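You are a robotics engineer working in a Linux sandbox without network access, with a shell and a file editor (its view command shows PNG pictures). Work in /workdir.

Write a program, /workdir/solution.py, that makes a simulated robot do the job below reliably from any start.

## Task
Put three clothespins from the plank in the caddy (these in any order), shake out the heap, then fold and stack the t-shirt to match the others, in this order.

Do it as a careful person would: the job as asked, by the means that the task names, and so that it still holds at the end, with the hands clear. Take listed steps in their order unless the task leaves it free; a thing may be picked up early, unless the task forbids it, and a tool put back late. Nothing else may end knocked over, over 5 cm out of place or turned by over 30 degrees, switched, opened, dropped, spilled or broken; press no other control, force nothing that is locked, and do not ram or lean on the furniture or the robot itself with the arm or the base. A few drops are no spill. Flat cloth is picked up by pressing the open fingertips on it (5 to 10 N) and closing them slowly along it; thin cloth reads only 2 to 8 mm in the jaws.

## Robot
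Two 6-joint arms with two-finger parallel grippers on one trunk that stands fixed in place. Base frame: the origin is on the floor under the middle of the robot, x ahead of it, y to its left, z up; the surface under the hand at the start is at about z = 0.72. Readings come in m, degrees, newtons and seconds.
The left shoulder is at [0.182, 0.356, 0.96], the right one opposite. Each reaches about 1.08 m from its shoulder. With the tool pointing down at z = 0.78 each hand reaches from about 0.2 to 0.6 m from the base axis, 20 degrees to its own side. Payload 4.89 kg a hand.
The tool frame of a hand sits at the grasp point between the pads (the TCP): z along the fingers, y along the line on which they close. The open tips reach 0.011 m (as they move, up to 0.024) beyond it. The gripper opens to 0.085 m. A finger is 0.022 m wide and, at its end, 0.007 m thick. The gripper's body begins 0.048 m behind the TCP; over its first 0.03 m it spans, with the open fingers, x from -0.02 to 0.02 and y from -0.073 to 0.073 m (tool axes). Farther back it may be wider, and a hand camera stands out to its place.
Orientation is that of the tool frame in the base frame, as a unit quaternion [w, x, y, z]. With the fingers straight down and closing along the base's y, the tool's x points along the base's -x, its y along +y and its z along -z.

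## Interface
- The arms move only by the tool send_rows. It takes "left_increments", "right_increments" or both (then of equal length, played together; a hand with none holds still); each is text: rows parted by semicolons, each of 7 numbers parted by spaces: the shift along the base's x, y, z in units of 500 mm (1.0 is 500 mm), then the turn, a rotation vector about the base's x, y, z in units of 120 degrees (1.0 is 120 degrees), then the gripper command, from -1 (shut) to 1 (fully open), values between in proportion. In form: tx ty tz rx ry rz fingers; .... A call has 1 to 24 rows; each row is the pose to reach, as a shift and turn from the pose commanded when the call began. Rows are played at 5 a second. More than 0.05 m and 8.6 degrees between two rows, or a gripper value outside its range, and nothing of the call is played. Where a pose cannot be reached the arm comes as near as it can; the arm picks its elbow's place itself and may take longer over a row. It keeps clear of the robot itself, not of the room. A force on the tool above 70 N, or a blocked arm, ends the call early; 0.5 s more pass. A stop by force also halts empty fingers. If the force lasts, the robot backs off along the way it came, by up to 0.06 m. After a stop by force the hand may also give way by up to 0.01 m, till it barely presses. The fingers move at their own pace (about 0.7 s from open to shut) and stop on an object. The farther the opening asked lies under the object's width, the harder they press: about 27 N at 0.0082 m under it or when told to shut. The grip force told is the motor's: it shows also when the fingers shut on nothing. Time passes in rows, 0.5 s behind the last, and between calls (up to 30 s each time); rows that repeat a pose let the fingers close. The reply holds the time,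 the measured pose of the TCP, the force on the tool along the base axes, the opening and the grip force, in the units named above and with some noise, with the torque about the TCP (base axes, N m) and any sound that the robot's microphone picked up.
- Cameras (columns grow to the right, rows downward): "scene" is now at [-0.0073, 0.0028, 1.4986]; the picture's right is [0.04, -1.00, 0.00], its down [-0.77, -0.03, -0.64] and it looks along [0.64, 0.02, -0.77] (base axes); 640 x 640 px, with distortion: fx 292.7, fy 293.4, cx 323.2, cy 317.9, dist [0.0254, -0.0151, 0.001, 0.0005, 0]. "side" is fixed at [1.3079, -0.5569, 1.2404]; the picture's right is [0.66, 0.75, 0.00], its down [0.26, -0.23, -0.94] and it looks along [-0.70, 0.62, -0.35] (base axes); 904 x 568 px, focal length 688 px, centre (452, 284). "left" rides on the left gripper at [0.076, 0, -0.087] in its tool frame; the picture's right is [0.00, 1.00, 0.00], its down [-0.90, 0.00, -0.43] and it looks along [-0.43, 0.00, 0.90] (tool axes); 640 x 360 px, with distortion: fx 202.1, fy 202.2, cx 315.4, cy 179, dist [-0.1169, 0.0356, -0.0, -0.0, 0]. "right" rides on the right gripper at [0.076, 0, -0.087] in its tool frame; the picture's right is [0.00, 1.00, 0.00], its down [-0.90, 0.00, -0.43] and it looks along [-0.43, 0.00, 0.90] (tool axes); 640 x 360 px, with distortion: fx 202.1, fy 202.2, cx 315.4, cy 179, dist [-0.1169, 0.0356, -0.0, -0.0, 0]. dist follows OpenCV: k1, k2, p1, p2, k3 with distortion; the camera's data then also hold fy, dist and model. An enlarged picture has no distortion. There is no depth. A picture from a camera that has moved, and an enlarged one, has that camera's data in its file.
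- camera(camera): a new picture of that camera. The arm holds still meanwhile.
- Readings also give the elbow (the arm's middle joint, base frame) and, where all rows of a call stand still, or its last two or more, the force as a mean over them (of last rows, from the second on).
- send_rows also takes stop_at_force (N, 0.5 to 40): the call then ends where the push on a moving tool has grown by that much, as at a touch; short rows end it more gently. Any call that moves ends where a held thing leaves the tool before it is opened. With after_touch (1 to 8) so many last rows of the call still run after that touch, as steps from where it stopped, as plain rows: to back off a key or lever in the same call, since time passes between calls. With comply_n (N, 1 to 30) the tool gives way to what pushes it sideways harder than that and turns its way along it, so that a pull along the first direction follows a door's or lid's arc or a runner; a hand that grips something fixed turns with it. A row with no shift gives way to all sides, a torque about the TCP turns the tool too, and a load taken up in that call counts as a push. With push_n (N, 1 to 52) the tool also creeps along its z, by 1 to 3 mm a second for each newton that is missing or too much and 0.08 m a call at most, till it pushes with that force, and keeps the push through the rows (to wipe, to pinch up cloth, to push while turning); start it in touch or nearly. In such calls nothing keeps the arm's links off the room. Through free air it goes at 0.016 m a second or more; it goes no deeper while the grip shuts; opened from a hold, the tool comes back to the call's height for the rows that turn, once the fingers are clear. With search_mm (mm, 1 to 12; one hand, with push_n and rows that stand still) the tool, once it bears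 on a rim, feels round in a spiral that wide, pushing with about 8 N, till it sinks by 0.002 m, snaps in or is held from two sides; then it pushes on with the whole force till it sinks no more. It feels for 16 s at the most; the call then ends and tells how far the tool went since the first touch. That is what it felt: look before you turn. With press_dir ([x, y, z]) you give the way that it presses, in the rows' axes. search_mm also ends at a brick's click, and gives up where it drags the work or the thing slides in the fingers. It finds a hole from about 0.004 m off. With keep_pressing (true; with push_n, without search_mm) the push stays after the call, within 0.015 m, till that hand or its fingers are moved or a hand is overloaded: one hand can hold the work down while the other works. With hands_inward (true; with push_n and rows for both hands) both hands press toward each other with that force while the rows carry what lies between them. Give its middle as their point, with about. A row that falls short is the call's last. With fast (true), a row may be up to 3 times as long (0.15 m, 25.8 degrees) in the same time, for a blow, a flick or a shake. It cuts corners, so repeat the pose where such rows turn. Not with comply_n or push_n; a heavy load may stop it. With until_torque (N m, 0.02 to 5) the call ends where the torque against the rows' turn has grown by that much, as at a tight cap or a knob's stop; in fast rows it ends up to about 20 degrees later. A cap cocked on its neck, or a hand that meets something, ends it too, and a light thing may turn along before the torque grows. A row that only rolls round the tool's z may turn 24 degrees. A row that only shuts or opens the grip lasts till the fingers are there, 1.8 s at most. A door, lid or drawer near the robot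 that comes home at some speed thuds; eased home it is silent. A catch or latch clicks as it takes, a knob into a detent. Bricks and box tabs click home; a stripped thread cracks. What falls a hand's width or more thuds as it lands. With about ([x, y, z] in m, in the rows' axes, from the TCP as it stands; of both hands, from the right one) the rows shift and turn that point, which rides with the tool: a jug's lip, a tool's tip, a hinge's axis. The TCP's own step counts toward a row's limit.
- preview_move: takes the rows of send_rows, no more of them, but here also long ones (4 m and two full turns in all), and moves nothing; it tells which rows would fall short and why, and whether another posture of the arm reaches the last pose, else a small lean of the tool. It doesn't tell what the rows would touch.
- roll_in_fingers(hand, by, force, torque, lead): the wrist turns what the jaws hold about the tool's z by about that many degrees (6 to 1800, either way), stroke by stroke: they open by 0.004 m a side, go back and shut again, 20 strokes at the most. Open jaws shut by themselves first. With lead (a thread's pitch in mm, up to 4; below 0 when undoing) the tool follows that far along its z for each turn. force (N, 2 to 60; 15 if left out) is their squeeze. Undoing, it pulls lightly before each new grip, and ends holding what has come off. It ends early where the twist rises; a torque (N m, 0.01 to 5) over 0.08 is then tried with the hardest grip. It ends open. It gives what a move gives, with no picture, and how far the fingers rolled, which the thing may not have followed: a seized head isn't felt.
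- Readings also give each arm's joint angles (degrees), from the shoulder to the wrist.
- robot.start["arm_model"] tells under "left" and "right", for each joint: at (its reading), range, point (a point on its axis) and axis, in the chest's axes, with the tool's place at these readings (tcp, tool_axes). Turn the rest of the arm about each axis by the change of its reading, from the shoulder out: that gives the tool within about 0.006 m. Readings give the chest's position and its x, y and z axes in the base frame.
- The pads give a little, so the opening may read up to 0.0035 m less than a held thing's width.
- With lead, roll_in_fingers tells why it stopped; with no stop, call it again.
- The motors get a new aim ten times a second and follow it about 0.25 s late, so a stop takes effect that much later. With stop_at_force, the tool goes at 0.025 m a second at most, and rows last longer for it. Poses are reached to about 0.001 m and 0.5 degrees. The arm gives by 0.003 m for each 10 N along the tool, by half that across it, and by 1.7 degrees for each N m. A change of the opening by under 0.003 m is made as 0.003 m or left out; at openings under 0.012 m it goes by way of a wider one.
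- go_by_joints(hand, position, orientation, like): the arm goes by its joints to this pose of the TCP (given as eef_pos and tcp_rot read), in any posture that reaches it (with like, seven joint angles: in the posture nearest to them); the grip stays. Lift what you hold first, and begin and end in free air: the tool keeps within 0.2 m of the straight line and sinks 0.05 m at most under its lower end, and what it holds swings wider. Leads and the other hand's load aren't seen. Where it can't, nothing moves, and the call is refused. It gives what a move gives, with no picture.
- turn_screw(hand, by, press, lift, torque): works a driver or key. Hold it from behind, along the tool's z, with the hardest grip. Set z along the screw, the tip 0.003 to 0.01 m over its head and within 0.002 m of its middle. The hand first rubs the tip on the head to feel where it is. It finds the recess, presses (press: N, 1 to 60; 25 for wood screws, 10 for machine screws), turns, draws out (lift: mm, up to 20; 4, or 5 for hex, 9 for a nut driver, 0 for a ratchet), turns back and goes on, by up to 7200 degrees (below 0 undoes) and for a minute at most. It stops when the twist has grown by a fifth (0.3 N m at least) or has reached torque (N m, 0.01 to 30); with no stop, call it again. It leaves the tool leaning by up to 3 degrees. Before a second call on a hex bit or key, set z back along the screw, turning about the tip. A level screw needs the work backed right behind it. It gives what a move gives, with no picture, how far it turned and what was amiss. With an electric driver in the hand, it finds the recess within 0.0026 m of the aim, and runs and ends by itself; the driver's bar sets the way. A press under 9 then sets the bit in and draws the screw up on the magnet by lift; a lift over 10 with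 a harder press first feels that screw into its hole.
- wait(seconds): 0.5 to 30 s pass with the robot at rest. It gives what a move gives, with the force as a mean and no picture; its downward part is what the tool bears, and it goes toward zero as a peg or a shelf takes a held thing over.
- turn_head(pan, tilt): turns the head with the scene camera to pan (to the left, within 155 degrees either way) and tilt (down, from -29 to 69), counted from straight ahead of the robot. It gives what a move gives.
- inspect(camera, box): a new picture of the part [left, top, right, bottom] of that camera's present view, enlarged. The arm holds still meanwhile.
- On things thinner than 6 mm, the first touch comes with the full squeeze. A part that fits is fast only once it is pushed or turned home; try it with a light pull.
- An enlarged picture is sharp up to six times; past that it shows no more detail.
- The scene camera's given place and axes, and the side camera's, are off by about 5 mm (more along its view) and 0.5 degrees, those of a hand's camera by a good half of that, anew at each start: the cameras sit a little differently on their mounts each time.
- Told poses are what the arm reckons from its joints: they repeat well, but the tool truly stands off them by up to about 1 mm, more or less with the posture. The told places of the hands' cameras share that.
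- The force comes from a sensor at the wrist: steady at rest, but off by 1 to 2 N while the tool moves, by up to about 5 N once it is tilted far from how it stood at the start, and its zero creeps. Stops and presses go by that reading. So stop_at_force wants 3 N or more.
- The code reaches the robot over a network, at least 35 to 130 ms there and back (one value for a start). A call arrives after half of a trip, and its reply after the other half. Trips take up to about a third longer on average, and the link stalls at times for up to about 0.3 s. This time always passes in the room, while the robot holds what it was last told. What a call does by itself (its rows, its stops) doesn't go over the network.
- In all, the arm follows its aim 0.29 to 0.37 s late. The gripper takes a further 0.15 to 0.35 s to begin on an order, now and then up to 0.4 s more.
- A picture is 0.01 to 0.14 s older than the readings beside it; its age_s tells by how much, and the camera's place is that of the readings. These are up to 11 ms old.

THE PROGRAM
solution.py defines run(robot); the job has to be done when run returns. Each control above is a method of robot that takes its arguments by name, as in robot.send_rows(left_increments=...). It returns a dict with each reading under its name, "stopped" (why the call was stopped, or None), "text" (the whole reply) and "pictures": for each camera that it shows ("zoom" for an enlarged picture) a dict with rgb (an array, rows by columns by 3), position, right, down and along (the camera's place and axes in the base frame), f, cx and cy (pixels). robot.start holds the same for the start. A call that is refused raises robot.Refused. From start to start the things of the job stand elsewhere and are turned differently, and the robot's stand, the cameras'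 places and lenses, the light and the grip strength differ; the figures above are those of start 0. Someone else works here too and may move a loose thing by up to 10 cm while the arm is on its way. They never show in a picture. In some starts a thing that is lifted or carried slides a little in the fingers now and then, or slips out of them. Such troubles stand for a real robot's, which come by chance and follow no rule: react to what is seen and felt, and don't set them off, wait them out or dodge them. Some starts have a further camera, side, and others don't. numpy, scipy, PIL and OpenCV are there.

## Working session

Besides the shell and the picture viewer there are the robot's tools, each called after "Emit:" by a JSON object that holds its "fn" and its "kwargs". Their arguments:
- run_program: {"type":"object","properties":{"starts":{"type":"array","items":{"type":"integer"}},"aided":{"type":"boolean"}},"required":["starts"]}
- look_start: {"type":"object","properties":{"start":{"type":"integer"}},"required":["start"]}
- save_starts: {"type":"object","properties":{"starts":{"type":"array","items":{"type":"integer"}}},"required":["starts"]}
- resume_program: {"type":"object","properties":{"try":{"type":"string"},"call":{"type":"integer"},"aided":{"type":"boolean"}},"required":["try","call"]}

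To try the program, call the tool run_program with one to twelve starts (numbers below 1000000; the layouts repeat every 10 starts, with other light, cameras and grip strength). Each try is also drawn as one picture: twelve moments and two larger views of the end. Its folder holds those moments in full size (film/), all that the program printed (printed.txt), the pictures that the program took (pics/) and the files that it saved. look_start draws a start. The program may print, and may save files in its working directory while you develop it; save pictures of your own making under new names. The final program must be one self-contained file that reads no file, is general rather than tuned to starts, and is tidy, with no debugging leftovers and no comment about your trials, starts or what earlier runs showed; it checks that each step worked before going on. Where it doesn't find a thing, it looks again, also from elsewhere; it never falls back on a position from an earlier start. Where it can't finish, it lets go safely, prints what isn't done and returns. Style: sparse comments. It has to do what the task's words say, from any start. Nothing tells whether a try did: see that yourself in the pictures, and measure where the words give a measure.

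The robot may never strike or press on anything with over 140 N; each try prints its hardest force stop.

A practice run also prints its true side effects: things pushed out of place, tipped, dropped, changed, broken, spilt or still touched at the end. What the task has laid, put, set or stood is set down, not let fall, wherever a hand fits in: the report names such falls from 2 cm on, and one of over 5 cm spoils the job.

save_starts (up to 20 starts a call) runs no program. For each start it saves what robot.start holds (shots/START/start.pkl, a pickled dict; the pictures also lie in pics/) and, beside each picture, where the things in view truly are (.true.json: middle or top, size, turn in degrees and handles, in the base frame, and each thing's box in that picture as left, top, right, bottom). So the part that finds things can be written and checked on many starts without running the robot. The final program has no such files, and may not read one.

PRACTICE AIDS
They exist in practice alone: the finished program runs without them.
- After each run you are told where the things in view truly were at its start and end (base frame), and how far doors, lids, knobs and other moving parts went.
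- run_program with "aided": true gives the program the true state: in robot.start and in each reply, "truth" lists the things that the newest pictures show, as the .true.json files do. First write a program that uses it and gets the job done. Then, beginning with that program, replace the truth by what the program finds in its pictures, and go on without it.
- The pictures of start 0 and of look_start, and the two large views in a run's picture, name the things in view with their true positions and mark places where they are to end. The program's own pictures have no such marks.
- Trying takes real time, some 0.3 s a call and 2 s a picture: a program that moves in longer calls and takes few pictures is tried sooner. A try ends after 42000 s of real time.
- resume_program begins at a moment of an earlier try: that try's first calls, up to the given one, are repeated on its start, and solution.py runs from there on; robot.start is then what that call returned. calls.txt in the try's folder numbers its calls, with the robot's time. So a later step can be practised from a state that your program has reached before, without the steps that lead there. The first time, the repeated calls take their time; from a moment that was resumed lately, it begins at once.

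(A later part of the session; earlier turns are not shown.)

```bash
cd /workdir && wc -l src/*.py && cat mk.sh dbg.sh && cat src/f_pile.py
```

```text
  268 src/a_rig.py
  251 src/b_see.py
  115 src/c_scene.py
  251 src/d_pins.py
  199 src/e_line.py
  198 src/f_pile.py
  294 src/g_shirt.py
    6 src/layouts.py
   71 src/x_debug.py
   49 src/z_dbg.py
    8 src/z_gen.py
   15 src/z_hook.py
   16 src/z_pile.py
    7 src/z_plank.py
   28 src/z_res.py
   35 src/z_run.py
   21 src/z_test1.py
 1832 total
#!/bin/bash
cd /workdir/src; cat "$@" > ../solution.py
#!/bin/bash
/workdir/mk.sh a_rig.py b_see.py c_scene.py d_pins.py e_line.py f_pile.py g_shirt.py z_run.py x_debug.py ${1:-z_dbg.py}
# Strokes in the pile's frame: the point touched, the way into the pile, how far the stroke is off that way, and whether it is on top.
EDGES = [(-0.188, 0, 0), (-0.188, 0.03, -1), (-0.183, 0.06, -8), (0.182, 0, 180), (0.182, 0.043, 180), (0.182, 0.085, 180)] \
    + [(ahead, 0.145, -90) for ahead in (-0.09, -0.045, 0, 0.06, 0.12)]
PUSHES = np.array([(ahead, side * aside, side * way, skew, 0) for ahead, aside, way in EDGES for side in (1, -1) for skew in (-22, 0, 22)])
DRAGS = np.stack(combinations((-0.08, 0, 0.1), (-0.07, 0, 0.07), np.arange(0, 360, 30), 0, 1), -1)
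RUN_UP = 0.04


def stray(box, aim):
    """About how far the pile's corners are from where they should be."""
    return np.hypot(norm(box.centre - aim.centre), 0.25 * np.radians(wrap(box.yaw - aim.yaw)))


def slide(pile, contact, way, step, on_top=0):
    """The pile after a point of it is moved by a step."""
    point = pile.at(*contact)
    arm = point - pile.centre
    yaw = pile.yaw + np.degrees((1.6 - 0.9 * on_top) * step * dot(left_of(arm), way) / (0.03 + dot(arm, arm)))
    return Box(point + step * way - Box(0, yaw).at(*contact), yaw, pile.length, pile.width)


class Pile:
    """Slides the pile to where both hands reach it, and home again."""

    def __init__(self, rig, scene):
        self.rig, self.scene, self.hand = rig, scene, scene.inner
        self.home, self.drawn, self.loaded = scene.pile, False, False
        self.work = self.work_place()

    def overhang(self, xy):
        """How far xy lies outside of the pile's board, the plank and the gap between them."""
        board, plank = self.scene.board, self.scene.plank
        gap = Box(0.35 * board.centre + 0.65 * plank.centre, plank.yaw, 0.3, 0.1)
        return np.min([thing.distance(xy) for thing in (board, plank, gap)], 0)

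    def lap(self, pile):
        """How far the pile still reaches onto its board; once off it, it would catch on the board's edge."""
        board = self.scene.board
        sides = [side for box in (pile, board) for side in (box.length * box.along, box.width * box.across)]
        return np.min([sum(np.abs(dot(side, way)) for side in sides) / 2 - np.abs(dot(pile.centre - board.centre, way))
                       for way in map(unit, sides)], 0)

    def effort(self, pile):
        """How hard it is to lay the shirt on the pile there, mainly from its easier side."""
        pairs = sorted(both_ways(CREASES), key=lambda pair: drape_cost(pile, pair))[:2]
        easier, harder = sorted(effort_of(self.scene, drape(pile, pair))[0] for pair in pairs)
        return easier + 0.15 * min(harder, 250)

    def work_place(self):
        """A near place at which both hands reach the pile, and where its board or the plank still bears it."""
        scene, home = self.scene, self.home
        x, y, turn = combinations(np.arange(-0.4, 0.4, 0.02), np.arange(0, 0.5, 0.02), np.arange(-90, 91, 5))
        piles = Box(home.centre + np.stack([x, scene.side * y], -1), home.yaw + turn, home.length, home.width)
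        cost = 100 * np.hypot(x, y) + 100 * y + 0.5 * np.abs(turn) + 600 * over(self.overhang(piles.centre) + 0.01)
        cost += 1000 * over(scene.table.distance(piles.rim()).max(0) + 0.005) + 2000 * over(0.06 - self.lap(piles))
        cost += 300 * over(0.0035 * np.abs(turn) - np.hypot(x, y))
        rough = cost + 1000 * np.min([drape_cost(piles, pair) for pair in both_ways(CREASES)], 0)
        places = [(cost[i], Box(piles.centre[i], piles.yaw[i], home.length, home.width)) for i in varied(rough, piles, 30, 0.045, 12)]
        return min(places, key=lambda place: place[0] + self.effort(place[1]))[1]

    def play(self, start, strokes, step):
        """The piles and the costs after each step of every stroke from every start."""
        scene, (*contact, inwards, skew, on_top) = self.scene, strokes.T
        pile = start = Box(start.centre[:, None], start.yaw[:, None], start.length, start.width)
        way = toward(start.yaw + inwards + skew)

        def finger_cost(xy):
            span, outward = reach(self.hand, xy), np.maximum(dot(way, unit(xy - AXIS[self.hand])), 2 * on_top - 1)
            return (over(span - 0.98 - 0.06 * np.minimum(outward, 0.2)) + over(0.29 - span) + over(0.135 - scene.bench.distance(xy))
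                    + over(0.08 - scene.caddy.distance(xy)) + on_top * over(scene.board.distance(xy) + 0.03))

        cost = finger_cost(start.at(*contact) - RUN_UP * (1 - on_top)[:, None] * toward(start.yaw + inwards))
        for _ in range(7):
            pile = slide(pile, contact, way, step, on_top)
            slipping = (1 - on_top) * over(np.abs(skew + start.yaw - pile.yaw) - 40) / 300
            tipping = np.where(on_top, over(scene.board.distance(pile.centre) + 0.02), 0.2 * over(self.overhang(pile.centre) - 0.01))
            tipping += 1.5 * over(0.05 - self.lap(pile))
            bumping = over(scene.table.distance(pile.centre) + 0.15) + 0.3 * over(0.1 - pile.distance(scene.caddy.centre))
            beyond = over(reach(self.hand, pile.centre) - max(reach(self.hand, self.home.centre), 0.75)) \
                + over(scene.bench.distance(self.home.centre) - scene.bench.distance(pile.centre))
            cost = np.maximum(cost, finger_cost(pile.at(*contact)) + slipping + tipping + bumping + 0.3 * beyond)
            yield pile.centre, pile.yaw, 3 * cost + 0.004 + 0.02 * on_top

    def best_stroke(self, aim, strokes):
        """The first stroke and its length in the series that comes nearest the aim; None if none helps."""
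        pile = self.scene.pile
        piles, spent, firsts = Box(pile.centre[None], np.array([pile.yaw]), pile.length, pile.width), np.zeros(1), None
        least, best = stray(pile, aim), None
        step = np.clip(least / 7, 0.004, 0.025)
        for _ in range(int(np.clip(least / 0.07, 2, 5))):
            centres, yaws, costs = (np.array(part) for part in zip(*self.play(piles, strokes, step)))
            piles = Box(centres.reshape(-1, 2), yaws.ravel())
            spent = (spent[:, None] + costs).ravel() + 0.05 * stray(piles, aim) + 0.0003 * np.abs(wrap(piles.yaw - aim.yaw))
            total = spent + stray(piles, aim)
            order = np.argsort(total)[:30000]
            cells = np.round(at_height(piles.centre[order], piles.yaw[order] / 230) / (1.5 * step)) @ (1, 1e3, 1e6)
            kept = order[np.sort(np.unique(cells, return_index=True)[1])[:100]]
            count, parent, stroke = np.unravel_index(kept, yaws.shape)
            firsts = np.stack([stroke, count + 1], -1) if firsts is None else firsts[parent]
            piles, spent = Box(piles.centre[kept], piles.yaw[kept], pile.length, pile.width), spent[kept]
            if total[kept[0]] < least:
                least, best = total[kept[0]], (strokes[firsts[0, 0]], step * firsts[0, 1])
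        return best

    def drag(self, path):
        """Slides the pile by pressing on its top; tells whether it did."""
        rig, hand = self.rig, self.hand
        rig.move(*rig.travel(hand, to(path[0], PILE_Z + 0.02, heading(path[0] - AXIS[hand]), (0, 0), 0)))
        if not rig.move({hand: to(z=PILE_Z - 0.03), 'pace': 0.008}, touch=4):
            return False
        rig.move({hand: to(), 'rows': 4}, {hand: to(path[-1]), 'pace': 0.014}, press=9)
        return True

    def pushing_poses(self, path, yaws, below):
        """The spread fingers turn with the edge, keep over the things below, and lean away from what lies on top."""
        scene, hand = self.scene, self.hand
        path = np.vstack([path[0] - RUN_UP * toward(yaws[0]), path - 0.011 * toward(yaws)])
        edge = Box(path, np.append(yaws[0], yaws))
        tilt = 8 * self.loaded * edge.along
        roll = np.abs(sine(dot(within_reach(hand, to(path, PLANK_Z, 0, tilt))[:, 4:6], edge.across)))
        gap = np.clip(0.016 / (roll.max() + 1e-3) - 0.007, 0.035, OPEN)
        room = np.min([thing.distance(edge.at(0, side * gap / 2)) for thing in below for side in (1, -1)], 0)
        level = np.maximum.accumulate(np.interp(room, (0.03, 0.05), (PLANK_Z, TABLE_Z)))
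        z = level + 0.006 + roll * (gap / 2 + 0.004) - 0.012 * (gap / OPEN) ** 2.5
        options = [to(path, z, natural_yaw(hand, yaws[0] + flip, path[0]) + edge.yaw - yaws[0], tilt, gap) for flip in (0, 180)]
        return min(((scene.clash(hand, within_reach(hand, poses), pile=0).max(), poses) for poses in options), key=lambda option: option[0])

    def push(self, path, yaws, pile=True):
        """Slides the pile, or else the plank, by its edge; tells whether it did."""
        rig, scene, hand = self.rig, self.scene, self.hand
        cost, poses = self.pushing_poses(path, yaws, [scene.board] + [scene.plank] * pile)
        if cost > 60:
            return False
        rig.move(*rig.travel(hand, poses[0] + [0, 0, 0.09, 0, 0, 0, 0], PILE_Z + 0.09))
        if rig.move({hand: poses[0], 'pace': 0.01}, touch=4):
            return False
        jammed = rig.move(*({hand: pose} for pose in poses[1:]), touch=6.5 if pile else 11)
        if jammed and pile:
            # A fold underneath may hook on the board's edge; rising fingers lift it over.
            way, (*xy, z) = unit(poses[-1, :2] - poses[1, :2]), rig.pose[hand][:3]
            rest = poses[(poses[:, :2] - xy) @ way > 0.01] + [0, 0, 0.008, 0, 0, 0, 0]
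            jammed = rig.move({hand: to(xy + 0.007 * way, z + 0.008), 'rows': 3}, *({hand: pose} for pose in rest), touch=9)
        back = rig.pose[hand][:2] - 0.025 * toward(yaws[0] + rig.pose[hand][3] - poses[0, 3])
        rig.move({hand: to(back, max(rig.pose[hand][2], PLANK_Z) + 0.004), 'pace': FINE}, {hand: to(z=PILE_Z + 0.09), 'pace': LAY})
        return not jammed

    def stroke(self, contact, inwards, skew, on_top, length):
        piles, count = [self.scene.pile], int(length / 0.015) + 1
        for _ in range(count):
            piles.append(slide(piles[-1], contact, toward(piles[0].yaw + inwards + skew), length / count, on_top))
        path, yaws = np.array([pile.at(*contact) for pile in piles]), np.array([pile.yaw + inwards for pile in piles])
        done = self.drag(path) if on_top else self.push(path, yaws)
        self.scene.pile = piles[-1 if done else 0]
        return done

    def slide_to(self, aim, there):
        """Stroke by stroke, with a look after each, until there(pile, strokes so far)."""
        scene = self.scene
        strokes = usual = PUSHES if self.loaded else np.vstack([PUSHES, DRAGS])
        for count in itertools.count():
            pile = scene.see_pile(z=STACKED_Z) if self.loaded else scene.see_pile()
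            best = count < 16 and not there(pile, count) and self.best_stroke(aim, strokes)
            if not best:
                return pile
            (ahead, aside, *how), length = best
            strokes = usual if self.stroke((ahead, aside), *how, length) else strokes[norm(strokes[:, :2] - (ahead, aside)) > 0.01]

    def draw_out(self):
        def there(pile, count):
            return stray(pile, self.work) < 0.05 and self.lap(pile) > 0.04 and self.effort(pile) < self.effort(self.work) + 15 + 3 * count

        if self.effort(self.slide_to(self.work, there)) > 180:
            raise Trouble('the pile does not come within reach of both hands')
        self.drawn = True

    def push_home(self):
        self.drawn = False
        pile = self.slide_to(self.home, lambda pile, count: stray(pile, self.home) < 0.016 + 0.001 * count)
        if norm(pile.centre - self.home.centre) > 0.04 or abs(wrap(pile.yaw - self.home.yaw)) > 15:
            raise Trouble('the pile is not back in its place')

    def straighten_plank(self):
        """If the pile has drawn the plank along, pushes that back by the side that stands out."""
        scene, home = self.scene, self.scene.plank
        sides, share = toward(np.arange(0, 360, 90)), np.linspace(1, 0, 6)
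        for attempt in range(5):
            plank, score = find_plank([scene.look(self.hand, home.centre, 0.38 + 0.02 * attempt)], around(home.centre, 0.13))
            if score < 0.3:
                continue
            shift, turn = plank.centre - home.centre, wrap(plank.yaw - home.yaw, 180)
            if norm(shift) < 0.025 and abs(turn) < 15:
                return
            side = sides[(sides @ home.local(plank.centre)).argmax()]
            planks = Box(home.centre + share[:, None] * shift, home.yaw + share * turn)
            self.push(planks.at(*side * PLANK.max(0)), planks.yaw + heading(-side), pile=False)
        raise Trouble('the plank is not seen in its place')
```

```bash
cd /workdir && cat src/g_shirt.py
```

```text
class Shirt:
    """Shakes the heap out, folds the hem half under, and then the sides as it lays the shirt on the pile."""

    def __init__(self, rig, scene, pile):
        self.rig, self.scene, self.pile, self.hands = rig, scene, pile, Hands(rig, scene)
        self.grid = Grid(scene.table, 0.003, 0.01)
        self.spot, self.yaw, self.let_go, self.steps_left = self.middle, 0.0, np.zeros((2, 2)), 17

    @property
    def limit(self):
        """The y at which the free part of the table begins."""
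        scene = self.scene
        return scene.side * max((scene.side * thing.rim()[:, 1]).max() for thing in (scene.caddy, scene.plank, scene.pile))

    @property
    def middle(self):
        return np.array([self.scene.near + 0.4, (self.scene.end + self.limit) / 2])

    def see(self, pictures, z=TABLE_Z + 0.006):
        return Cloth(self.grid, pictures, z, self.scene.pile.distance(self.grid.xy) > 0.04)

    def overview(self, *before):
        """Both hands look down on the shirt, each from its own side."""
        poses = {}
        for hand, xy in tips_of(Box(self.spot, 90, 0.38)).items():
            xy = AXIS[hand] + unit(xy - AXIS[hand]) * np.clip(reach(hand, xy), 0.35, 0.86)
            poses[hand] = to(xy, TABLE_Z + 0.42, -90 * SIDE[hand], (0, 0), OPEN)
        self.rig.move(*before, poses)
        cloth = self.see([self.rig.picture(hand) for hand in HANDS])
        self.spot = cloth.points.mean(0)
        return cloth

    def take_tip(self, hand, view, score, jaw=0.046, thickest=0.009, z=TABLE_Z + 0.006):
        """Pinches the tip of the cloth that scores highest, with a new look after a miss."""
        for attempt in range(3):
            cloth = self.see([self.scene.look(hand, *view)], z)
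            scores = score(cloth.points) - 5 * over(self.scene.table.distance(cloth.points) + 0.02)
            if self.hands.pinch_tip(hand, *cloth.tip(scores), jaw, 45) and (attempt or self.rig.gap(hand) < thickest):
                return cloth
            self.rig.move(*self.hands.withdraw([hand], jaw))
        raise Trouble('the fingers get no hold of the cloth')

    def hang_up(self):
        """The outer hand lifts the heap by a corner, shakes it and trails it; the inner one takes the lowest tip."""
        rig, scene, hand = self.rig, self.scene, self.scene.outer
        scene.clear([scene.inner])
        self.take_tip(hand, (self.spot, 0.42), lambda xy: norm(xy - xy.mean(0)) - 3 * over(reach(hand, xy) - 0.93),
                      0.06, OPEN, TABLE_Z + 0.015)
        top = np.array([scene.near + 0.14, scene.side * min(scene.side * self.limit + 0.16, 0.04)])
        top[0] = max(top[0], AXIS[hand][0] + np.sqrt(over(0.5 ** 2 - (top[1] - AXIS[hand][1]) ** 2)))
        way = unit(np.array([scene.near + 0.66, scene.end - scene.side * 0.1]) - top)
        start, yaw = rig.pose[hand][:2], rig.nearest_yaw(hand, heading(top - AXIS[hand]), top)
        rig.move({hand: to(z=TABLE_Z + 0.06), 'pace': 0.03}, {hand: to(start + 0.3 * (top - start), 1.15), 'pace': CARRY},
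                 {hand: to(top, 1.6, yaw, 45 * arm_plane(hand, top))}, *self.hands.shake([hand], 1.6))
        rig.move({hand: to(top + 0.1 * way, 1.49), 'pace': CARRY}, {hand: to(top + 0.35 * way, 1.31), 'pace': CARRY},
                 {hand: to(top + 0.58 * way, 1.2, tilt=20 * way), 'pace': CARRY})
        tip = top + 0.1 * way
        self.take_tip(scene.inner, (tip, 0.25, rig.nearest_yaw(scene.inner, heading(way) + 90, tip)), lambda xy: -(xy @ way))

    def stretch_out(self, lifted, line, z, most):
        """Brings both hands up to a line, and shakes the shirt between them before and after pulling it taut."""
        rig, hands = self.rig, self.hands
        rig.move({lifted: to(z=TABLE_Z + 0.06), 'pace': 0.03},
                 {hand: to(xy, z, rig.nearest_yaw(hand, line.yaw, xy), (0, 0)) for hand, xy in tips_of(line).items()},
                 *hands.shake(HANDS, z))
        return hands.tauten(line, z, most)

    def span(self):
        return norm(self.rig.pose['left'][:3] - self.rig.pose['right'][:3])

    def open_diagonal(self):
        """Lays the shirt down between the two corners, and trades one for the corner that trails; tells if the print is up."""
        rig, scene, hands = self.rig, self.scene, self.hands
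        line = Box(self.middle + [0.05, scene.side * 0.03], 90, min(self.span(), 0.66))
        line = self.stretch_out(scene.inner, line, 1.36, 0.76)
        low = hands.legs(stop(line, 1.24, -0.17), stop(Box(line.centre, 90, line.length - 0.02), TABLE_Z + 0.04, 0.37, 0.06))
        low[-1][scene.inner][2] += 0.1
        rig.move(*hands.shake(HANDS, 1.36)[:-1], *low)
        rig.move(*hands.withdraw([scene.outer], 0.05))
        cloth = self.take_tip(scene.outer, (line.at(0, 0.08), 0.4, 0), lambda xy: xy @ toward(-12 * scene.side))
        return cloth.inked > 0.0006

    def shake_out(self):
        """Ends with the shirt laid flat from a hem corner in the inner hand and a sleeve in the outer one."""
        scene = self.scene
        self.hang_up()
        side = 1 if self.open_diagonal() else -1
        line = self.stretch_out(scene.outer, Box(self.middle, 90, self.span() - 0.04), 1.4, 0.68)
        pair, = [pair for pair in both_ways(FLANKS) if pair[HANDS.index(scene.inner), 0] > FOLD and body_side(pair) == side]
        plans = self.plans(line, pair, SHIRT, line.length, self.places(SHIRT), 10)
        if not self.lay([(cost, [stop(line, 1.4)], stops, frame) for cost, stops, frame in plans], SHIRT):
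            raise Trouble('the arms have no room to lay the shirt down')

    def grip_cost(self, line):
        scene, cost = self.scene, awkward(line, 0.87)
        for xy in tips_of(line).values():
            cost = cost + 5 * over(scene.table.distance(xy) + 0.04) + 3 * over(0.05 - np.abs(scene.plank.distance(xy)))
            cost = cost + 3 * over(0.1 - scene.pile.distance(xy)) + 3 * over(0.08 - scene.caddy.distance(xy))
        return cost

    def stack_cost(self, frame, pair, pile):
        line = held_line(frame, pair)
        return self.grip_cost(line) + drape_cost(pile, pair) + 0.001 * np.abs(line.yaw - held_line(pile, pair).yaw)

    def places(self, shape):
        """Frames in which the shape lies on the free table and can be taken for the next fold, and their costs."""
        scene = self.scene
        x, y, yaw = combinations(np.arange(-0.27, 0.28, 0.03), np.arange(-0.54, 0.55, 0.03), np.arange(0, 360, 7.5))
        frames = Box(scene.table.at(x, y), yaw)
        if shape is HALF:
            cost = np.min([self.stack_cost(frames, pair, self.pile.work) for pair in both_ways(CREASES)], 0)
        else:
            cost = np.min([self.grip_cost(held_line(frames, pair)) for pair in both_ways(WAIST)], 0)
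        best = np.argsort(cost + over(scene.table.distance(frames.at(*shape.T[..., None])) + 0.015).mean(0))[:5000]
        cells = square_cells(0.5, 0.09).reshape(-1, 2)
        cells = np.vstack([shape, cells[inward(shape, cells) > 0]])
        frames = Box(frames.centre[best], yaw[best])
        points = frames.at(*cells.T[..., None])
        each = over(scene.table.distance(points) + 0.015) + 0.01 * (scene.plank.distance(points) < 0.01)
        for thing in (scene.caddy, scene.pile, self.pile.work if shape is HALF else scene.board):
            each += 2 * over(0.06 - thing.distance(points))
        return frames, cost[best] + np.where(np.abs(cells[:, 1]) > 0.25, 0.4, 1) @ each

    @staticmethod
    def plans(start, pair, shape, span, places, count):
        """Different ways to lay the shape down from this hold: the cost, the stops and its frame."""
        frames, cost = places
        side, drop = body_side(pair), np.abs(line_through(*pair).local(shape)[:, 1]).max()
        lines = held_line(frames, pair)
        lines.length = span
        halfway = Box((start.centre + lines.at(0, 0.8 * side * drop)) / 2, (start.yaw + lines.yaw) / 2, span)
        cost = cost + awkward(lines, 0.94) + awkward(lines, 1.0, 0.8 * side * drop) + awkward(halfway, 0.97)
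        cost += 0.0003 * np.abs(lines.yaw - start.yaw) + 0.2 * awkward(lines, 1.0, side * (drop + 0.06))
        for best in varied(cost, lines, count, 0.08, 16):
            line, backs = Box(lines.centre[best], lines.yaw[best], span), np.linspace(0.6 * drop, drop + 0.06, 14)
            high, low = (side * backs[(awkward(line, limit, side * backs) - 0.5 * backs).argmin()] for limit in (0.89, 0.97))
            yield cost[best], [stop(line, TABLE_Z + drop + 0.13, high), stop(line, TABLE_Z + drop + 0.02, low),
                               stop(line, TABLE_Z + 0.76 * drop, 0.8 * side * drop, LAY),
                               stop(line, TABLE_Z + 0.025, 0, LAY, 15 * side)], Box(frames.centre[best], frames.yaw[best])

    def next_effort(self, frame, shape):
        """How hard it will be to take the shape up from there for its next fold."""
        efforts = [300]
        for pair in both_ways(CREASES if shape is HALF else WAIST):
            line = held_line(frame, pair)
            stops = drape(self.pile.work, pair) if shape is HALF else [stop(line, 1.2)]
            if self.grip_cost(line) < 0.45:
                efforts.append(effort_of(self.scene, lifting(line, stops[0]) + stops)[0])
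        return min(efforts)

    def lay(self, plans, shape=None, jaw=None):
        """Takes the shirt up unless it is held, shakes it and lays it down by the best plan; False if the arms fit none."""
        rig, hands, best = self.rig, self.hands, (np.inf,)
        for cost, lift, stops, frame in sorted(plans, key=lambda plan: plan[0])[:14]:
            if cost + 0.03 < best[0]:
                effort, style = effort_of(self.scene, lift + stops, None if jaw else {hand: hands.flip(hand) for hand in HANDS})
                if effort < 160:
                    cost += (effort + (0 if shape is None else self.next_effort(frame, shape))) / 1000
                    best = min(best, (cost, lift, stops, frame, style), key=lambda plan: plan[0])
        if best[0] == np.inf:
            return False
        _, lift, stops, frame, hands.style = best
        if jaw:
            hands.pinch_line(lift[0], jaw)
        rig.move(*hands.legs(*lift[1:], stops[0]), *hands.shake(HANDS, stops[0][4], 0.06))
        if not all(rig.holds(hand) for hand in HANDS):
            raise Trouble('the shirt has slipped')
        rig.move(*hands.legs(*stops, stops[-1]))
        rig.move(*hands.withdraw(HANDS))
        self.spot, self.yaw = frame.at(0.13 if shape is SHIRT else 0.02), frame.yaw
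        self.let_go = np.array([rig.pose[hand][:2] for hand in HANDS])
        return True

    def lay_anew(self, holds, shape, jaw):
        """Lays the shape out by the best of these (line, pair, span, cost) holds."""
        places, plans = self.places(shape), []
        for line, pair, span, extra in holds:
            if self.grip_cost(line) < 0.45:
                plans += [(cost + extra + self.grip_cost(line), lifting(line, stops[0]), stops, frame)
                          for cost, stops, frame in self.plans(line, pair, shape, span, places, 8)]
        return self.lay(plans, shape, jaw)

    def spread(self, cloth, frame, shape, face_up):
        """Lays the open shirt out again with the print up; best by its hem, and not by the bunched corners last held."""
        holds = []
        for pair in both_ways(SHOULDERS + (HEM + FLANKS if shape is SHIRT else [])):
            points = np.array([cloth.inset(frame.at(*point)) for point in pair])
            line, bunched = line_through(*points), norm(points[:, None] - self.let_go).min(1) < 0.15
            span = np.clip(norm(pair[0] - pair[1]) - 0.01, line.length + 0.01, line.length + 0.06)
            cost = norm(frame.local(points) - pair).sum() + 0.2 * bunched.sum() + 0.3 * (pair[:, 0].min() < FOLD)
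            holds.append((line, frame.local(points) * [1, 1 if face_up else -1], span, cost))
        return self.lay_anew(holds, SHIRT, 0.046)

    def fold_across(self, cloth, frame):
        """Lifts the flat shirt by its waist, and lays it down with the hem half underneath."""
        low, high = cloth.ends(frame, 1, WAISTLINE)
        if min(-low, high) < 0.195 or max(-low, high) > 0.28:
            return False
        pairs = both_ways([((WAISTLINE, min(high, 0.245) - 0.02), (WAISTLINE, max(low, -0.245) + 0.02))])
        return self.lay_anew([(held_line(frame, pair), pair, 0.465, 0) for pair in pairs], HALF, 0.06)

    def half_frame(self, cloth, frame):
        """The frame of the half-folded shirt, set by its fold; None unless that lies square and in its place."""
        folds = np.array([cloth.ends(frame, 0, aside)[1] for aside in (-0.13, 0, 0.13)])
        necks = np.array([cloth.ends(frame, 0, aside)[0] for aside in (-0.073, 0.073)])
        low, high = cloth.ends(frame, 1, 0.14)
        excess = folds.mean() - necks.mean() - np.ptp(HALF[:, 0])
        if np.ptp(folds) > 0.03 or not -0.016 < excess < 0.022 or min(-low, high) < 0.2:
            return None
        return Box(frame.at(folds.mean() - FOLD - excess / 2), frame.yaw - 0.6 * np.degrees((folds[2] - folds[0]) / 0.26))

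    def stack(self, frame):
        """Lifts the shirt along one crease, and lays it on the pile with both sides underneath."""
        pile, plans = self.scene.pile, []
        for pair in both_ways(CREASES):
            stops = drape(pile, pair)
            plans.append((self.stack_cost(frame, pair, pile), lifting(held_line(frame, pair), stops[0]), stops, pile))
        return self.lay(plans, jaw=0.065)

    def lies_neatly(self):
        """Whether the shirt is smooth, nothing sticks out of the pile, and the lettering is square in its middle."""
        scene, pile, top = self.scene, self.scene.pile, PILE_Z + 0.02
        picture, grid = scene.look(scene.inner, pile.centre, 0.44), Grid(pile, 0.003, 0.1)
        cloth = Cloth(grid, [picture], top, scene.table.distance(grid.xy) < 0)
        if not cloth.chest:
            return False
        chest = Box(cloth.chest.centre, pile.yaw + wrap(cloth.chest.yaw - pile.yaw, 180))
        square = norm(chest.centre - pile.at(CHEST)) < 0.028 and abs(chest.yaw - pile.yaw) < 8
        return square and pile.distance(cloth.points).max() < 0.03 and wrinkles(picture, chest, top) < 5e-5

    def take_off(self):
        """Lifts the shirt off the pile again, to begin anew."""
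        hand, xy = self.scene.inner, self.scene.pile.at(-0.06)
        if not any(self.hands.pinch({hand: to(xy, yaw=heading(xy - AXIS[hand]), tilt=(0, 0))}, 0.06) for _ in range(3)):
            raise Trouble('the shirt lies untidily on the pile')
        self.pile.loaded = False
        self.put_down()

    def put_down(self):
        """After a mishap: lays what still hangs in a hand on the free table, and lifts both hands clear."""
        rig, scene = self.rig, self.scene
        holders = [hand for hand in (scene.outer, scene.inner) if rig.holds(hand)][:1]
        free = [hand for hand in HANDS if hand not in holders]
        rig.move(*self.hands.withdraw(free, OPEN))
        scene.clear(free)
        for hand in holders:
            xy = AXIS[hand] + unit(self.middle - AXIS[hand]) * min(reach(hand, self.middle), 0.88)
            rig.move({hand: to(z=1.55), 'pace': CARRY}, {hand: to(xy), 'pace': CARRY},
                     {hand: to(z=TABLE_Z + 0.1, tilt=(0, 0)), 'pace': 0.06})
            rig.move(*self.hands.withdraw([hand], OPEN))
        self.spot = self.middle if holders else self.spot

    def advance(self, first):
        """Looks at the shirt and does the step that its state calls for; tells whether it now lies on the pile."""
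        cloth = self.overview()
        frame, shape, fit = cloth.pose(self.yaw)
        if fit > 0.68 and not first:
            half = cloth.chest and shape is HALF and self.half_frame(cloth, frame)
            if half and not self.pile.drawn:
                self.scene.clear([self.scene.outer])
                self.pile.draw_out()
                return False
            if half and self.stack(half):
                return True
            if cloth.chest and shape is SHIRT and fit > 0.76 and self.fold_across(cloth, frame):
                return False
            if self.spread(cloth, frame, shape, bool(cloth.chest) or fit < 0.76):
                return False
        self.shake_out()
        return False

    def fold(self):
        for step in range(self.steps_left):
            self.steps_left -= 1
            try:
                if self.advance(step == 0):
                    return self.scene.clear([self.scene.outer])
            except Trouble:
                self.put_down()
        raise Trouble('the shirt does not come to lie as it should')

    def do(self):
        while True:
            self.fold()
            self.pile.loaded = True
            neat = self.lies_neatly()
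            self.pile.push_home()
            if neat:
                return
            if self.steps_left < 8:
                raise Trouble('the shirt lies untidily on the pile')
            self.take_off()
```

```bash
cd /workdir && cat src/a_rig.py src/c_scene.py src/z_run.py
```

```text
"""Clothespins into the caddy; then the t-shirt is shaken out, folded and put on its pile."""
import itertools

import cv2
import numpy as np
from scipy.spatial.transform import Rotation

HANDS = ('left', 'right')
SIDE = {'left': 1, 'right': -1}
OTHER = {'left': 'right', 'right': 'left'}
AXIS = {hand: np.array([0.06, 0.42 * SIDE[hand]]) for hand in HANDS}
MAST = np.array([-0.04, 0.0])
SHOULDER_Z, TABLE_Z = 0.96, 0.72
TIP, OPEN = 0.024, 0.085
UP = np.array([0.0, 0.0, 1.0])
DOWN = Rotation.from_matrix(np.diag([-1.0, 1.0, -1.0]))
TRAVEL, CARRY, LAY, FINE = 0.125, 0.085, 0.05, 0.025


class Trouble(Exception):
    """A step did not work."""


def norm(v):
    return np.linalg.norm(v, axis=-1)


def dot(a, b):
    return (a * b).sum(-1)


def over(value):
    return np.maximum(value, 0)


def unit(v):
    return v / np.maximum(norm(v), 1e-9)[..., None]


def heading(v):
    return np.degrees(np.arctan2(v[..., 1], v[..., 0]))


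def toward(degrees):
    return np.stack([np.cos(np.radians(degrees)), np.sin(np.radians(degrees))], -1)


def sine(degrees):
    return np.sin(np.radians(degrees))


def left_of(v):
    return np.stack([-v[..., 1], v[..., 0]], -1)


def wrap(degrees, period=360):
    return (degrees + period / 2) % period - period / 2


def at_height(xy, z):
    return np.concatenate([xy, np.broadcast_to(z, xy.shape[:-1])[..., None]], -1)


def combinations(*values):
    return [a.ravel().astype(float) for a in np.meshgrid(*values, indexing='ij')]


def to(xy=(None, None), z=None, yaw=None, tilt=(None, None), gap=None):
    """Poses of the shut fingertips; tilt is the way they point, in degrees. What is left out stays."""
    xy, tilt = np.array(xy, float), np.array(tilt, float)
    parts = xy[..., 0], xy[..., 1], z, yaw, tilt[..., 0], tilt[..., 1], gap
    return np.stack(np.broadcast_arrays(*(np.array(part, float) for part in parts)), -1)


def finger_axis(tilt):
    angle = np.radians(norm(tilt))[..., None]
    return np.concatenate([unit(tilt) * np.sin(angle), -np.cos(angle)], -1)


def rotation(pose):
    lean = Rotation.from_rotvec([pose[5], -pose[4], 0], degrees=True)
    return lean * Rotation.from_euler('z', pose[3], degrees=True) * DOWN


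def tcp(pose):
    return pose[:3] - TIP * finger_axis(pose[4:6])


def reach(hand, xy):
    return norm(xy - AXIS[hand])


def natural_yaw(hand, yaw, xy):
    """The same yaw, counted the way that the wrist turns to it."""
    radial = heading(xy - AXIS[hand]) + 9 * SIDE[hand]
    return radial + wrap(yaw - radial)


def arm_plane(hand, xy):
    aside = np.degrees(np.arcsin(0.134 / np.maximum(reach(hand, xy), 0.135)))
    return toward(heading(xy - AXIS[hand]) + SIDE[hand] * aside)


def wrist_of(hand, tip, tilt):
    """The last two joints, the arm's plane, and the span from shoulder to wrist, which may be 0.13 to 0.817 m."""
    axis = finger_axis(tilt)
    flange = tip - (0.242 + TIP) * axis
    ahead = arm_plane(hand, flange[..., :2])
    wrist = flange - 0.1 * unit(np.cross(axis, at_height(left_of(ahead), 0)))
    out = dot(wrist[..., :2] - AXIS[hand], ahead)
    return flange, wrist, ahead, np.hypot(out, wrist[..., 2] - SHOULDER_Z) * np.sign(out + 0.05)


def strain(hand, tip, tilt):
    span = wrist_of(hand, tip, tilt)[3]
    return 1500 * over(span - 0.79) + 20000 * over(span - 0.811) + 6000 * over(0.17 - span)


def within_reach(hand, poses, step=1.0):
    """Tilts each pose outward or inward as far as the arm needs to get there."""
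    extra = np.arange(-45.0, 140, step)
    tilts = poses[:, None, 4:6] + extra[:, None] * arm_plane(hand, poses[:, None, :2])
    best = (np.abs(extra) + strain(hand, poses[:, None, :3], tilts)).argmin(1)
    poses = poses.copy()
    poses[:, 4:6] = tilts[np.arange(len(poses)), best]
    return poses


def skeleton(hand, poses):
    """Balls (x, y, z, radius) that cover the arm down to the fingers, and the last joint's angle."""
    tip, axis = poses[..., :3], finger_axis(poses[..., 4:6])
    flange, wrist, ahead, span = wrist_of(hand, tip, poses[..., 4:6])
    level = at_height(toward(poses[..., 3]), 0)
    front = level - (dot(level, axis) / (1 - axis[..., 2]))[..., None] * (axis - UP)
    side = np.cross(front, axis)
    shoulder = at_height(AXIS[hand], SHOULDER_Z) + 0 * tip
    span = np.clip(span, 0.1, 0.816)
    rise = np.arcsin(np.clip((wrist[..., 2] - SHOULDER_Z) / span, -1, 1)) + np.arccos((0.027 + span ** 2) / (0.85 * span))
    elbow = shoulder + 0.425 * at_height(ahead * np.cos(rise)[..., None], np.sin(rise))
    offset = -0.134 * SIDE[hand] * at_height(left_of(ahead), 0)
    palm, camera = tip - 0.085 * axis, tip - 0.111 * axis - 0.076 * front
    links = [(shoulder - 0.2 * UP, shoulder, 0.08, 3), (shoulder + offset, elbow + offset, 0.065, 6), (elbow, wrist - offset, 0.055, 6),
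             (wrist - offset / 2, wrist, 0.05, 2), (flange, tip - 0.125 * axis, 0.045, 4),
             (palm - 0.045 * side, palm + 0.045 * side, 0.022, 4), (camera, camera, 0.028, 1)]
    balls = [at_height(a + share * (b - a), radius) for a, b, radius, count in links for share in np.linspace(0, 1, count)]
    last = unit(flange - wrist)
    twist = np.degrees(np.arctan2(dot(np.cross(front, last), axis), dot(last, front)))
    wanted = poses[..., 3] - heading(ahead)
    return np.stack(balls, -2), wanted + wrap(twist - wanted)


def apart(a, b):
    """Least gap between two sets of balls."""
    return (norm(a[..., :, None, :3] - b[..., None, :, :3]) - a[..., :, None, 3] - b[..., None, :, 3]).min((-1, -2))


class Rig:
    """Both arms, moved along straight legs between poses."""

    def __init__(self, robot):
        self.robot, self.read = robot, robot.start
        self.sent = {hand: self.measured(hand) for hand in HANDS}
        self.pose = {hand: pose.copy() for hand, pose in self.sent.items()}
        self.unsure = set()

    def measured(self, hand):
        w, x, y, z = self.read[hand + '_tcp_rot']
        turn = Rotation.from_quat([x, y, z, w])
        axis = turn.apply(UP)
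        tip = np.array(self.read[hand + '_eef_pos']) + TIP * axis
        tilt = unit(axis[:2]) * np.degrees(np.arccos(np.clip(-axis[2], -1, 1)))
        yaw = (Rotation.from_rotvec([tilt[1], -tilt[0], 0], degrees=True).inv() * turn * DOWN).as_rotvec(degrees=True)[2]
        gap = 0 if self.read[hand + '_gripper_force'] > 1.5 else self.gap(hand)
        return to(tip[:2], tip[2], natural_yaw(hand, yaw, tip[:2]), tilt, gap)

    def gap(self, hand):
        return self.read[hand + '_finger_gap']

    def force(self, hand):
        return np.array(self.read[hand + '_force'], float)

    def holds(self, hand):
        return self.pose[hand][6] == 0 and self.gap(hand) > 0.0012

    def picture(self, camera, box=None):
        if box:
            return self.robot.inspect(camera=camera, box=box)['pictures']['zoom']
        return self.robot.camera(camera=camera)['pictures'][camera]

    def rows(self, legs, scale):
        """Each leg gives poses by hand, and may give its 'pace' (m a row) or its least number of 'rows'."""
        now, last, rows = dict(self.pose), dict(self.sent), []
        for leg in legs:
            aim = {h: np.where(np.isnan(leg[h]), now[h], leg[h]) if h in leg else now[h] for h in HANDS}
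            count = leg.get('rows', 1)
            for h in HANDS:
                change = aim[h] - now[h]
                count = max(count, norm(change[:3]) / leg.get('pace', TRAVEL), (abs(change[3]) + norm(change[4:6])) / 22)
            share = np.linspace(0, 1, int(np.ceil(count - 1e-6)) + 1)[1:, None]
            path = {h: within_reach(h, now[h] + share * (aim[h] - now[h])) if h in leg
                    else np.tile(last[h], (len(share), 1)) for h in HANDS}
            for i in range(len(share)):
                size = max(max((rotation(path[h][i]) * rotation(last[h]).inv()).magnitude() / 0.135,
                               norm(tcp(path[h][i]) - tcp(last[h])) / 0.046) for h in HANDS)
                parts = max(int(np.ceil(size / scale)), 1)
                for part in range(1, parts + 1):
                    between = {h: last[h] + part / parts * (path[h][i] - last[h]) for h in HANDS}
                    rows.append({h: np.append(between[h][:6], aim[h][6]) for h in HANDS})
                last = rows[-1]
            now = aim
        return rows, now

    def move(self, *legs, touch=None, press=None):
        """Plays the legs, pressing with a force or until a touch (N); tells whether it touched."""
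        hands = [h for h in HANDS if any(h in leg for leg in legs)]
        options = {'stop_at_force': touch} if touch else {'push_n': press} if press else {'fast': True}
        rows, self.pose = self.rows(legs, 3 if 'fast' in options else 1)
        planned = dict(self.sent)
        for first in range(0, len(rows), 24):
            batch = rows[first:first + 24]
            start = planned if press else self.sent
            text = {h + '_increments': '; '.join(self.row_text(start[h], row[h]) for row in batch) for h in hands}
            try:
                self.read = self.robot.send_rows(**text, **options)
            except self.robot.Refused as refusal:
                self.pose = {h: pose.copy() for h, pose in self.sent.items()}
                raise Trouble(str(refusal))
            planned, stopped = batch[-1], self.read['stopped']
            for h in hands:
                self.keep_track(h, planned[h], bool(stopped or press))
            if stopped:
                if touch and 'left the tool' not in stopped:
                    return True
                raise Trouble(stopped)
        return False

    def keep_track(self, hand, aim, astray):
        """Rows count from the pose last commanded, which after a stop or a press has to be read off."""
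        found = self.measured(hand)
        found[3], found[6] = aim[3] + wrap(found[3] - aim[3]), aim[6]
        free = hand in self.unsure and norm(self.force(hand)) < 3
        self.sent[hand] = found if astray or free or norm(found[:3] - aim[:3]) > 0.02 else aim
        if astray:
            self.pose[hand] = found.copy()
            self.unsure.add(hand)
        elif free:
            self.unsure.discard(hand)

    @staticmethod
    def row_text(start, pose):
        turn = (rotation(pose) * rotation(start).inv()).as_rotvec(degrees=True)
        values = [*(tcp(pose) - tcp(start)) / 0.5, *turn / 120, np.clip(2 * pose[6] / OPEN - 1, -1, 1)]
        return ' '.join('%.5f' % value for value in values)

    def nearest_yaw(self, hand, yaw, xy, period=180):
        """Of the yaws that are alike, the one that is quickest to turn to and that the wrist allows at xy."""
        options = wrap(yaw, period) + np.arange(-360, 361, period)
        twist = np.abs(options - heading(arm_plane(hand, xy)))
        return options[(np.abs(options - self.pose[hand][3]) + 20 * over(twist - 115)).argmin()]

    def travel(self, hand, pose, clear=TABLE_Z + 0.12):
        """Legs that go up, across and down to a pose."""
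        now, high = self.pose[hand], pose.copy()
        high[2] = max(pose[2], clear)
        legs = [{hand: to(z=clear), 'pace': LAY}] if now[2] < clear - 0.01 else []
        return legs + [{hand: high}] + ([{hand: pose, 'pace': LAY}] if pose[2] < clear else [])


TABLE = rectangle(0.83, 1.29)
PLANK, PLANK_Z = rectangle(0.32, 0.15), TABLE_Z + 0.014
PIN, PIN_HEIGHT = rectangle(0.08, 0.018), 0.016
CADDY, CADDY_Z = rectangle(0.135, 0.135), TABLE_Z + 0.045
PILE = mirrored([(-0.166, 0.04), (-0.178, 0.07), (-0.158, 0.095), (-0.146, 0.139), (0.176, 0.137)])
PILE_Z, STACKED_Z, CHEST = TABLE_Z + 0.053, TABLE_Z + 0.061, -0.011
CLEAR_VIEW = [130, 0, 510, 212]


def seen_in(pictures, feature, z):
    return lambda grid: np.median([feature(grid.warp(picture, z)) for picture in pictures], 0)


def around(xy, size):
    return Box(xy, 0.0, 2 * size, 2 * size)


def find_table(pictures):
    def feature(grid):
        views = np.array([tableness(grid.warp(picture, TABLE_Z)) for picture in pictures])
        return np.nansum(views, 0) / np.maximum(np.isfinite(views).sum(0), 1)

    return find_shape(feature, TABLE, Box((0.68, 0), 0.0, 0.4, 1.2), np.arange(-8, 9, 2.0), 0.08, 0.005)


def find_pile(pictures, area, yaws=np.arange(-180, 180, 6.0), z=PILE_Z - 0.012):
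    """The pile's frame points from the collar to the fold."""
    return find_shape(seen_in(pictures, redness, z), PILE, area, yaws)


def find_plank(pictures, area):
    return find_shape(seen_in(pictures, yellowness, PLANK_Z), PLANK, area, np.arange(-90, 90, 6.0))


def find_caddy(pictures, area):
    return find_shape(seen_in(pictures, blueness, CADDY_Z), CADDY, area, np.arange(0, 90, 8.0), 0.02, 0.0015)


class Scene:
    """Where things are. The inner hand works at the pile's end of the table, the outer one at the heap's."""

    def __init__(self, rig):
        self.rig = rig
        for x, y, z, least in ((0.42, 0.3, 1.38, 0.2), (0.5, 0.2, 1.3, 0.14), (0.4, 0.45, 1.3, 0.08)):
            rig.move({hand: to((x, y * SIDE[hand]), z, 0, (0, 0), OPEN) for hand in HANDS})
            pictures = [rig.picture(camera) for camera in (*HANDS, 'scene')]
            self.table, score = find_table(pictures)
            found = [find(pictures, self.table) for find in (find_pile, find_plank, find_caddy)]
            if score > least and all(fit > least + 0.05 for _, fit in found):
                break
        else:
            raise Trouble('the table, pile, plank and caddy are not all in sight')
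        self.pile, self.plank, self.caddy = (box for box, _ in found)
        self.inner = 'left' if self.pile.centre[1] > self.table.centre[1] else 'right'
        self.outer, self.side = OTHER[self.inner], -SIDE[self.inner]
        self.near = self.table.centre[0] - self.table.length / 2
        self.end = self.table.centre[1] + self.side * self.table.width / 2
        self.bench = Box(self.table.at(0, -self.side * (self.table.width / 2 + 0.53)), self.table.yaw, 2.0, 1.0)
        self.board = self.pile
        self.clear([self.outer])
        self.see_pile(np.arange(-180, 180, 6.0))
        self.board = Box(self.pile.at(-0.008), self.pile.yaw, 0.37, 0.3)

    def rest(self, hand):
        return to((0.45, 0.55 * SIDE[hand]), 1.25, 0, (0, 0), OPEN)

    def clear(self, hands):
        """Takes these hands up and back to their sides."""
        self.rig.move({hand: to(z=max(self.rig.pose[hand][2], 0.9)) for hand in hands}, {hand: self.rest(hand) for hand in hands})

    def hover(self, hand, xy, height, yaw=None, gap=OPEN):
        """A pose from which the hand's camera has xy in the clear middle of its view."""
        yaw = heading(xy - AXIS[hand]) if yaw is None else yaw
        spot = xy + (0.05 - 0.1 * height) * toward(yaw)
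        spans = np.maximum(reach(hand, spot) - np.arange(0, 0.3, 0.01), 0.3)
        poses = within_reach(hand, to(AXIS[hand] + spans[:, None] * unit(spot - AXIS[hand]), TABLE_Z + height, yaw, (0, 0), gap))
        axes = finger_axis(poses[:, 4:6])
        return poses[norm(poses[:, :2] + height * axes[:, :2] / np.maximum(-axes[:, 2:], 0.1) - spot).argmin()]

    def look(self, hand, xy, height, yaw=None, gap=OPEN, box=None):
        self.rig.move(*self.rig.travel(hand, self.hover(hand, xy, height, yaw, gap)))
        return self.rig.picture(hand, box)

    def locate(self, name, find, height, least, **view):
        """Looks down on a thing; where it is not right below, looks from higher up and then again from close."""
        xy, up = getattr(self, name).centre, 0
        for attempt in range(7):
            picture = self.look(self.inner, xy, height + up, **view)
            box, score = find([picture], around(xy, 0.13 + up))
            if score > least and not up and norm(box.centre - xy) < 0.05:
                setattr(self, name, box)
                return box
            up = 0 if score > 0.6 * least and (up or score > least) else 0.12 + 0.03 * attempt
            xy = xy if up else box.centre
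        raise Trouble('the %s is not in sight' % name)

    def see_pile(self, turns=np.arange(-36, 37, 6.0), z=PILE_Z - 0.012):
        yaw = self.pile.yaw
        return self.locate('pile', lambda pictures, area: find_pile(pictures, area, yaw + turns, z), 0.44, 0.5)

    def see_caddy(self, **view):
        return self.locate('caddy', find_caddy, 0.2, 0.5, **view)

    def clash(self, hand, poses, **heights):
        """Cost of poses for the arm's reach, its wrist's turn and its nearness to things."""
        balls, twist = skeleton(hand, poses)
        balls = balls[..., 9:, :]
        gaps = [norm(balls[..., :2] - MAST) - 0.08 - balls[..., 3]]
        tops = {'table': TABLE_Z, 'plank': PLANK_Z, 'pile': PILE_Z, 'caddy': CADDY_Z, 'bench': 0.94} | heights
        for name, top in tops.items():
            gaps.append(np.hypot(over(getattr(self, name).distance(balls[..., :2])), over(balls[..., 2] - top)) - balls[..., 3])
        return (strain(hand, poses[..., :3], poses[..., 4:6]) + 10 * over(np.abs(twist) - 160) + 0.03 * np.abs(twist)
                + 4000 * over(0.012 - np.min(gaps, (0, -1))) + 3000 * over(0.28 - reach(hand, poses[..., :2])))


def attempt(undone, what, step):
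    try:
        step()
        return True
    except Trouble as trouble:
        undone.append('%s (%s)' % (what, trouble))
        return False


def do_job(rig, undone):
    scene = Scene(rig)
    pins, pile, caddy_home = Pins(rig, scene), Pile(rig, scene), scene.caddy.centre

    def clear_pins():
        pins.search(0)
        pins.move_caddy(pins.parking_place(pile.work), 0.03)
        pins.gather()

    def return_caddy():
        pins.move_caddy(caddy_home, 0.008)
        if gathered:
            pins.gather(pins.count())

    gathered = attempt(undone, 'the clothespins, and so the shirt', clear_pins)
    if gathered and not attempt(undone, 'folding and stacking the shirt', Shirt(rig, scene, pile).do):
        attempt(undone, 'putting the pile back', pile.push_home)
    attempt(undone, 'putting the plank back', pile.straighten_plank)
    attempt(undone, 'putting the caddy back', return_caddy)
    scene.clear(HANDS)


def run(robot):
    undone = []
    attempt(undone, 'the job', lambda: do_job(Rig(robot), undone))
    print('Not done: ' + '; '.join(undone) if undone else 'The pins are in the caddy and the shirt is on its pile.')
```

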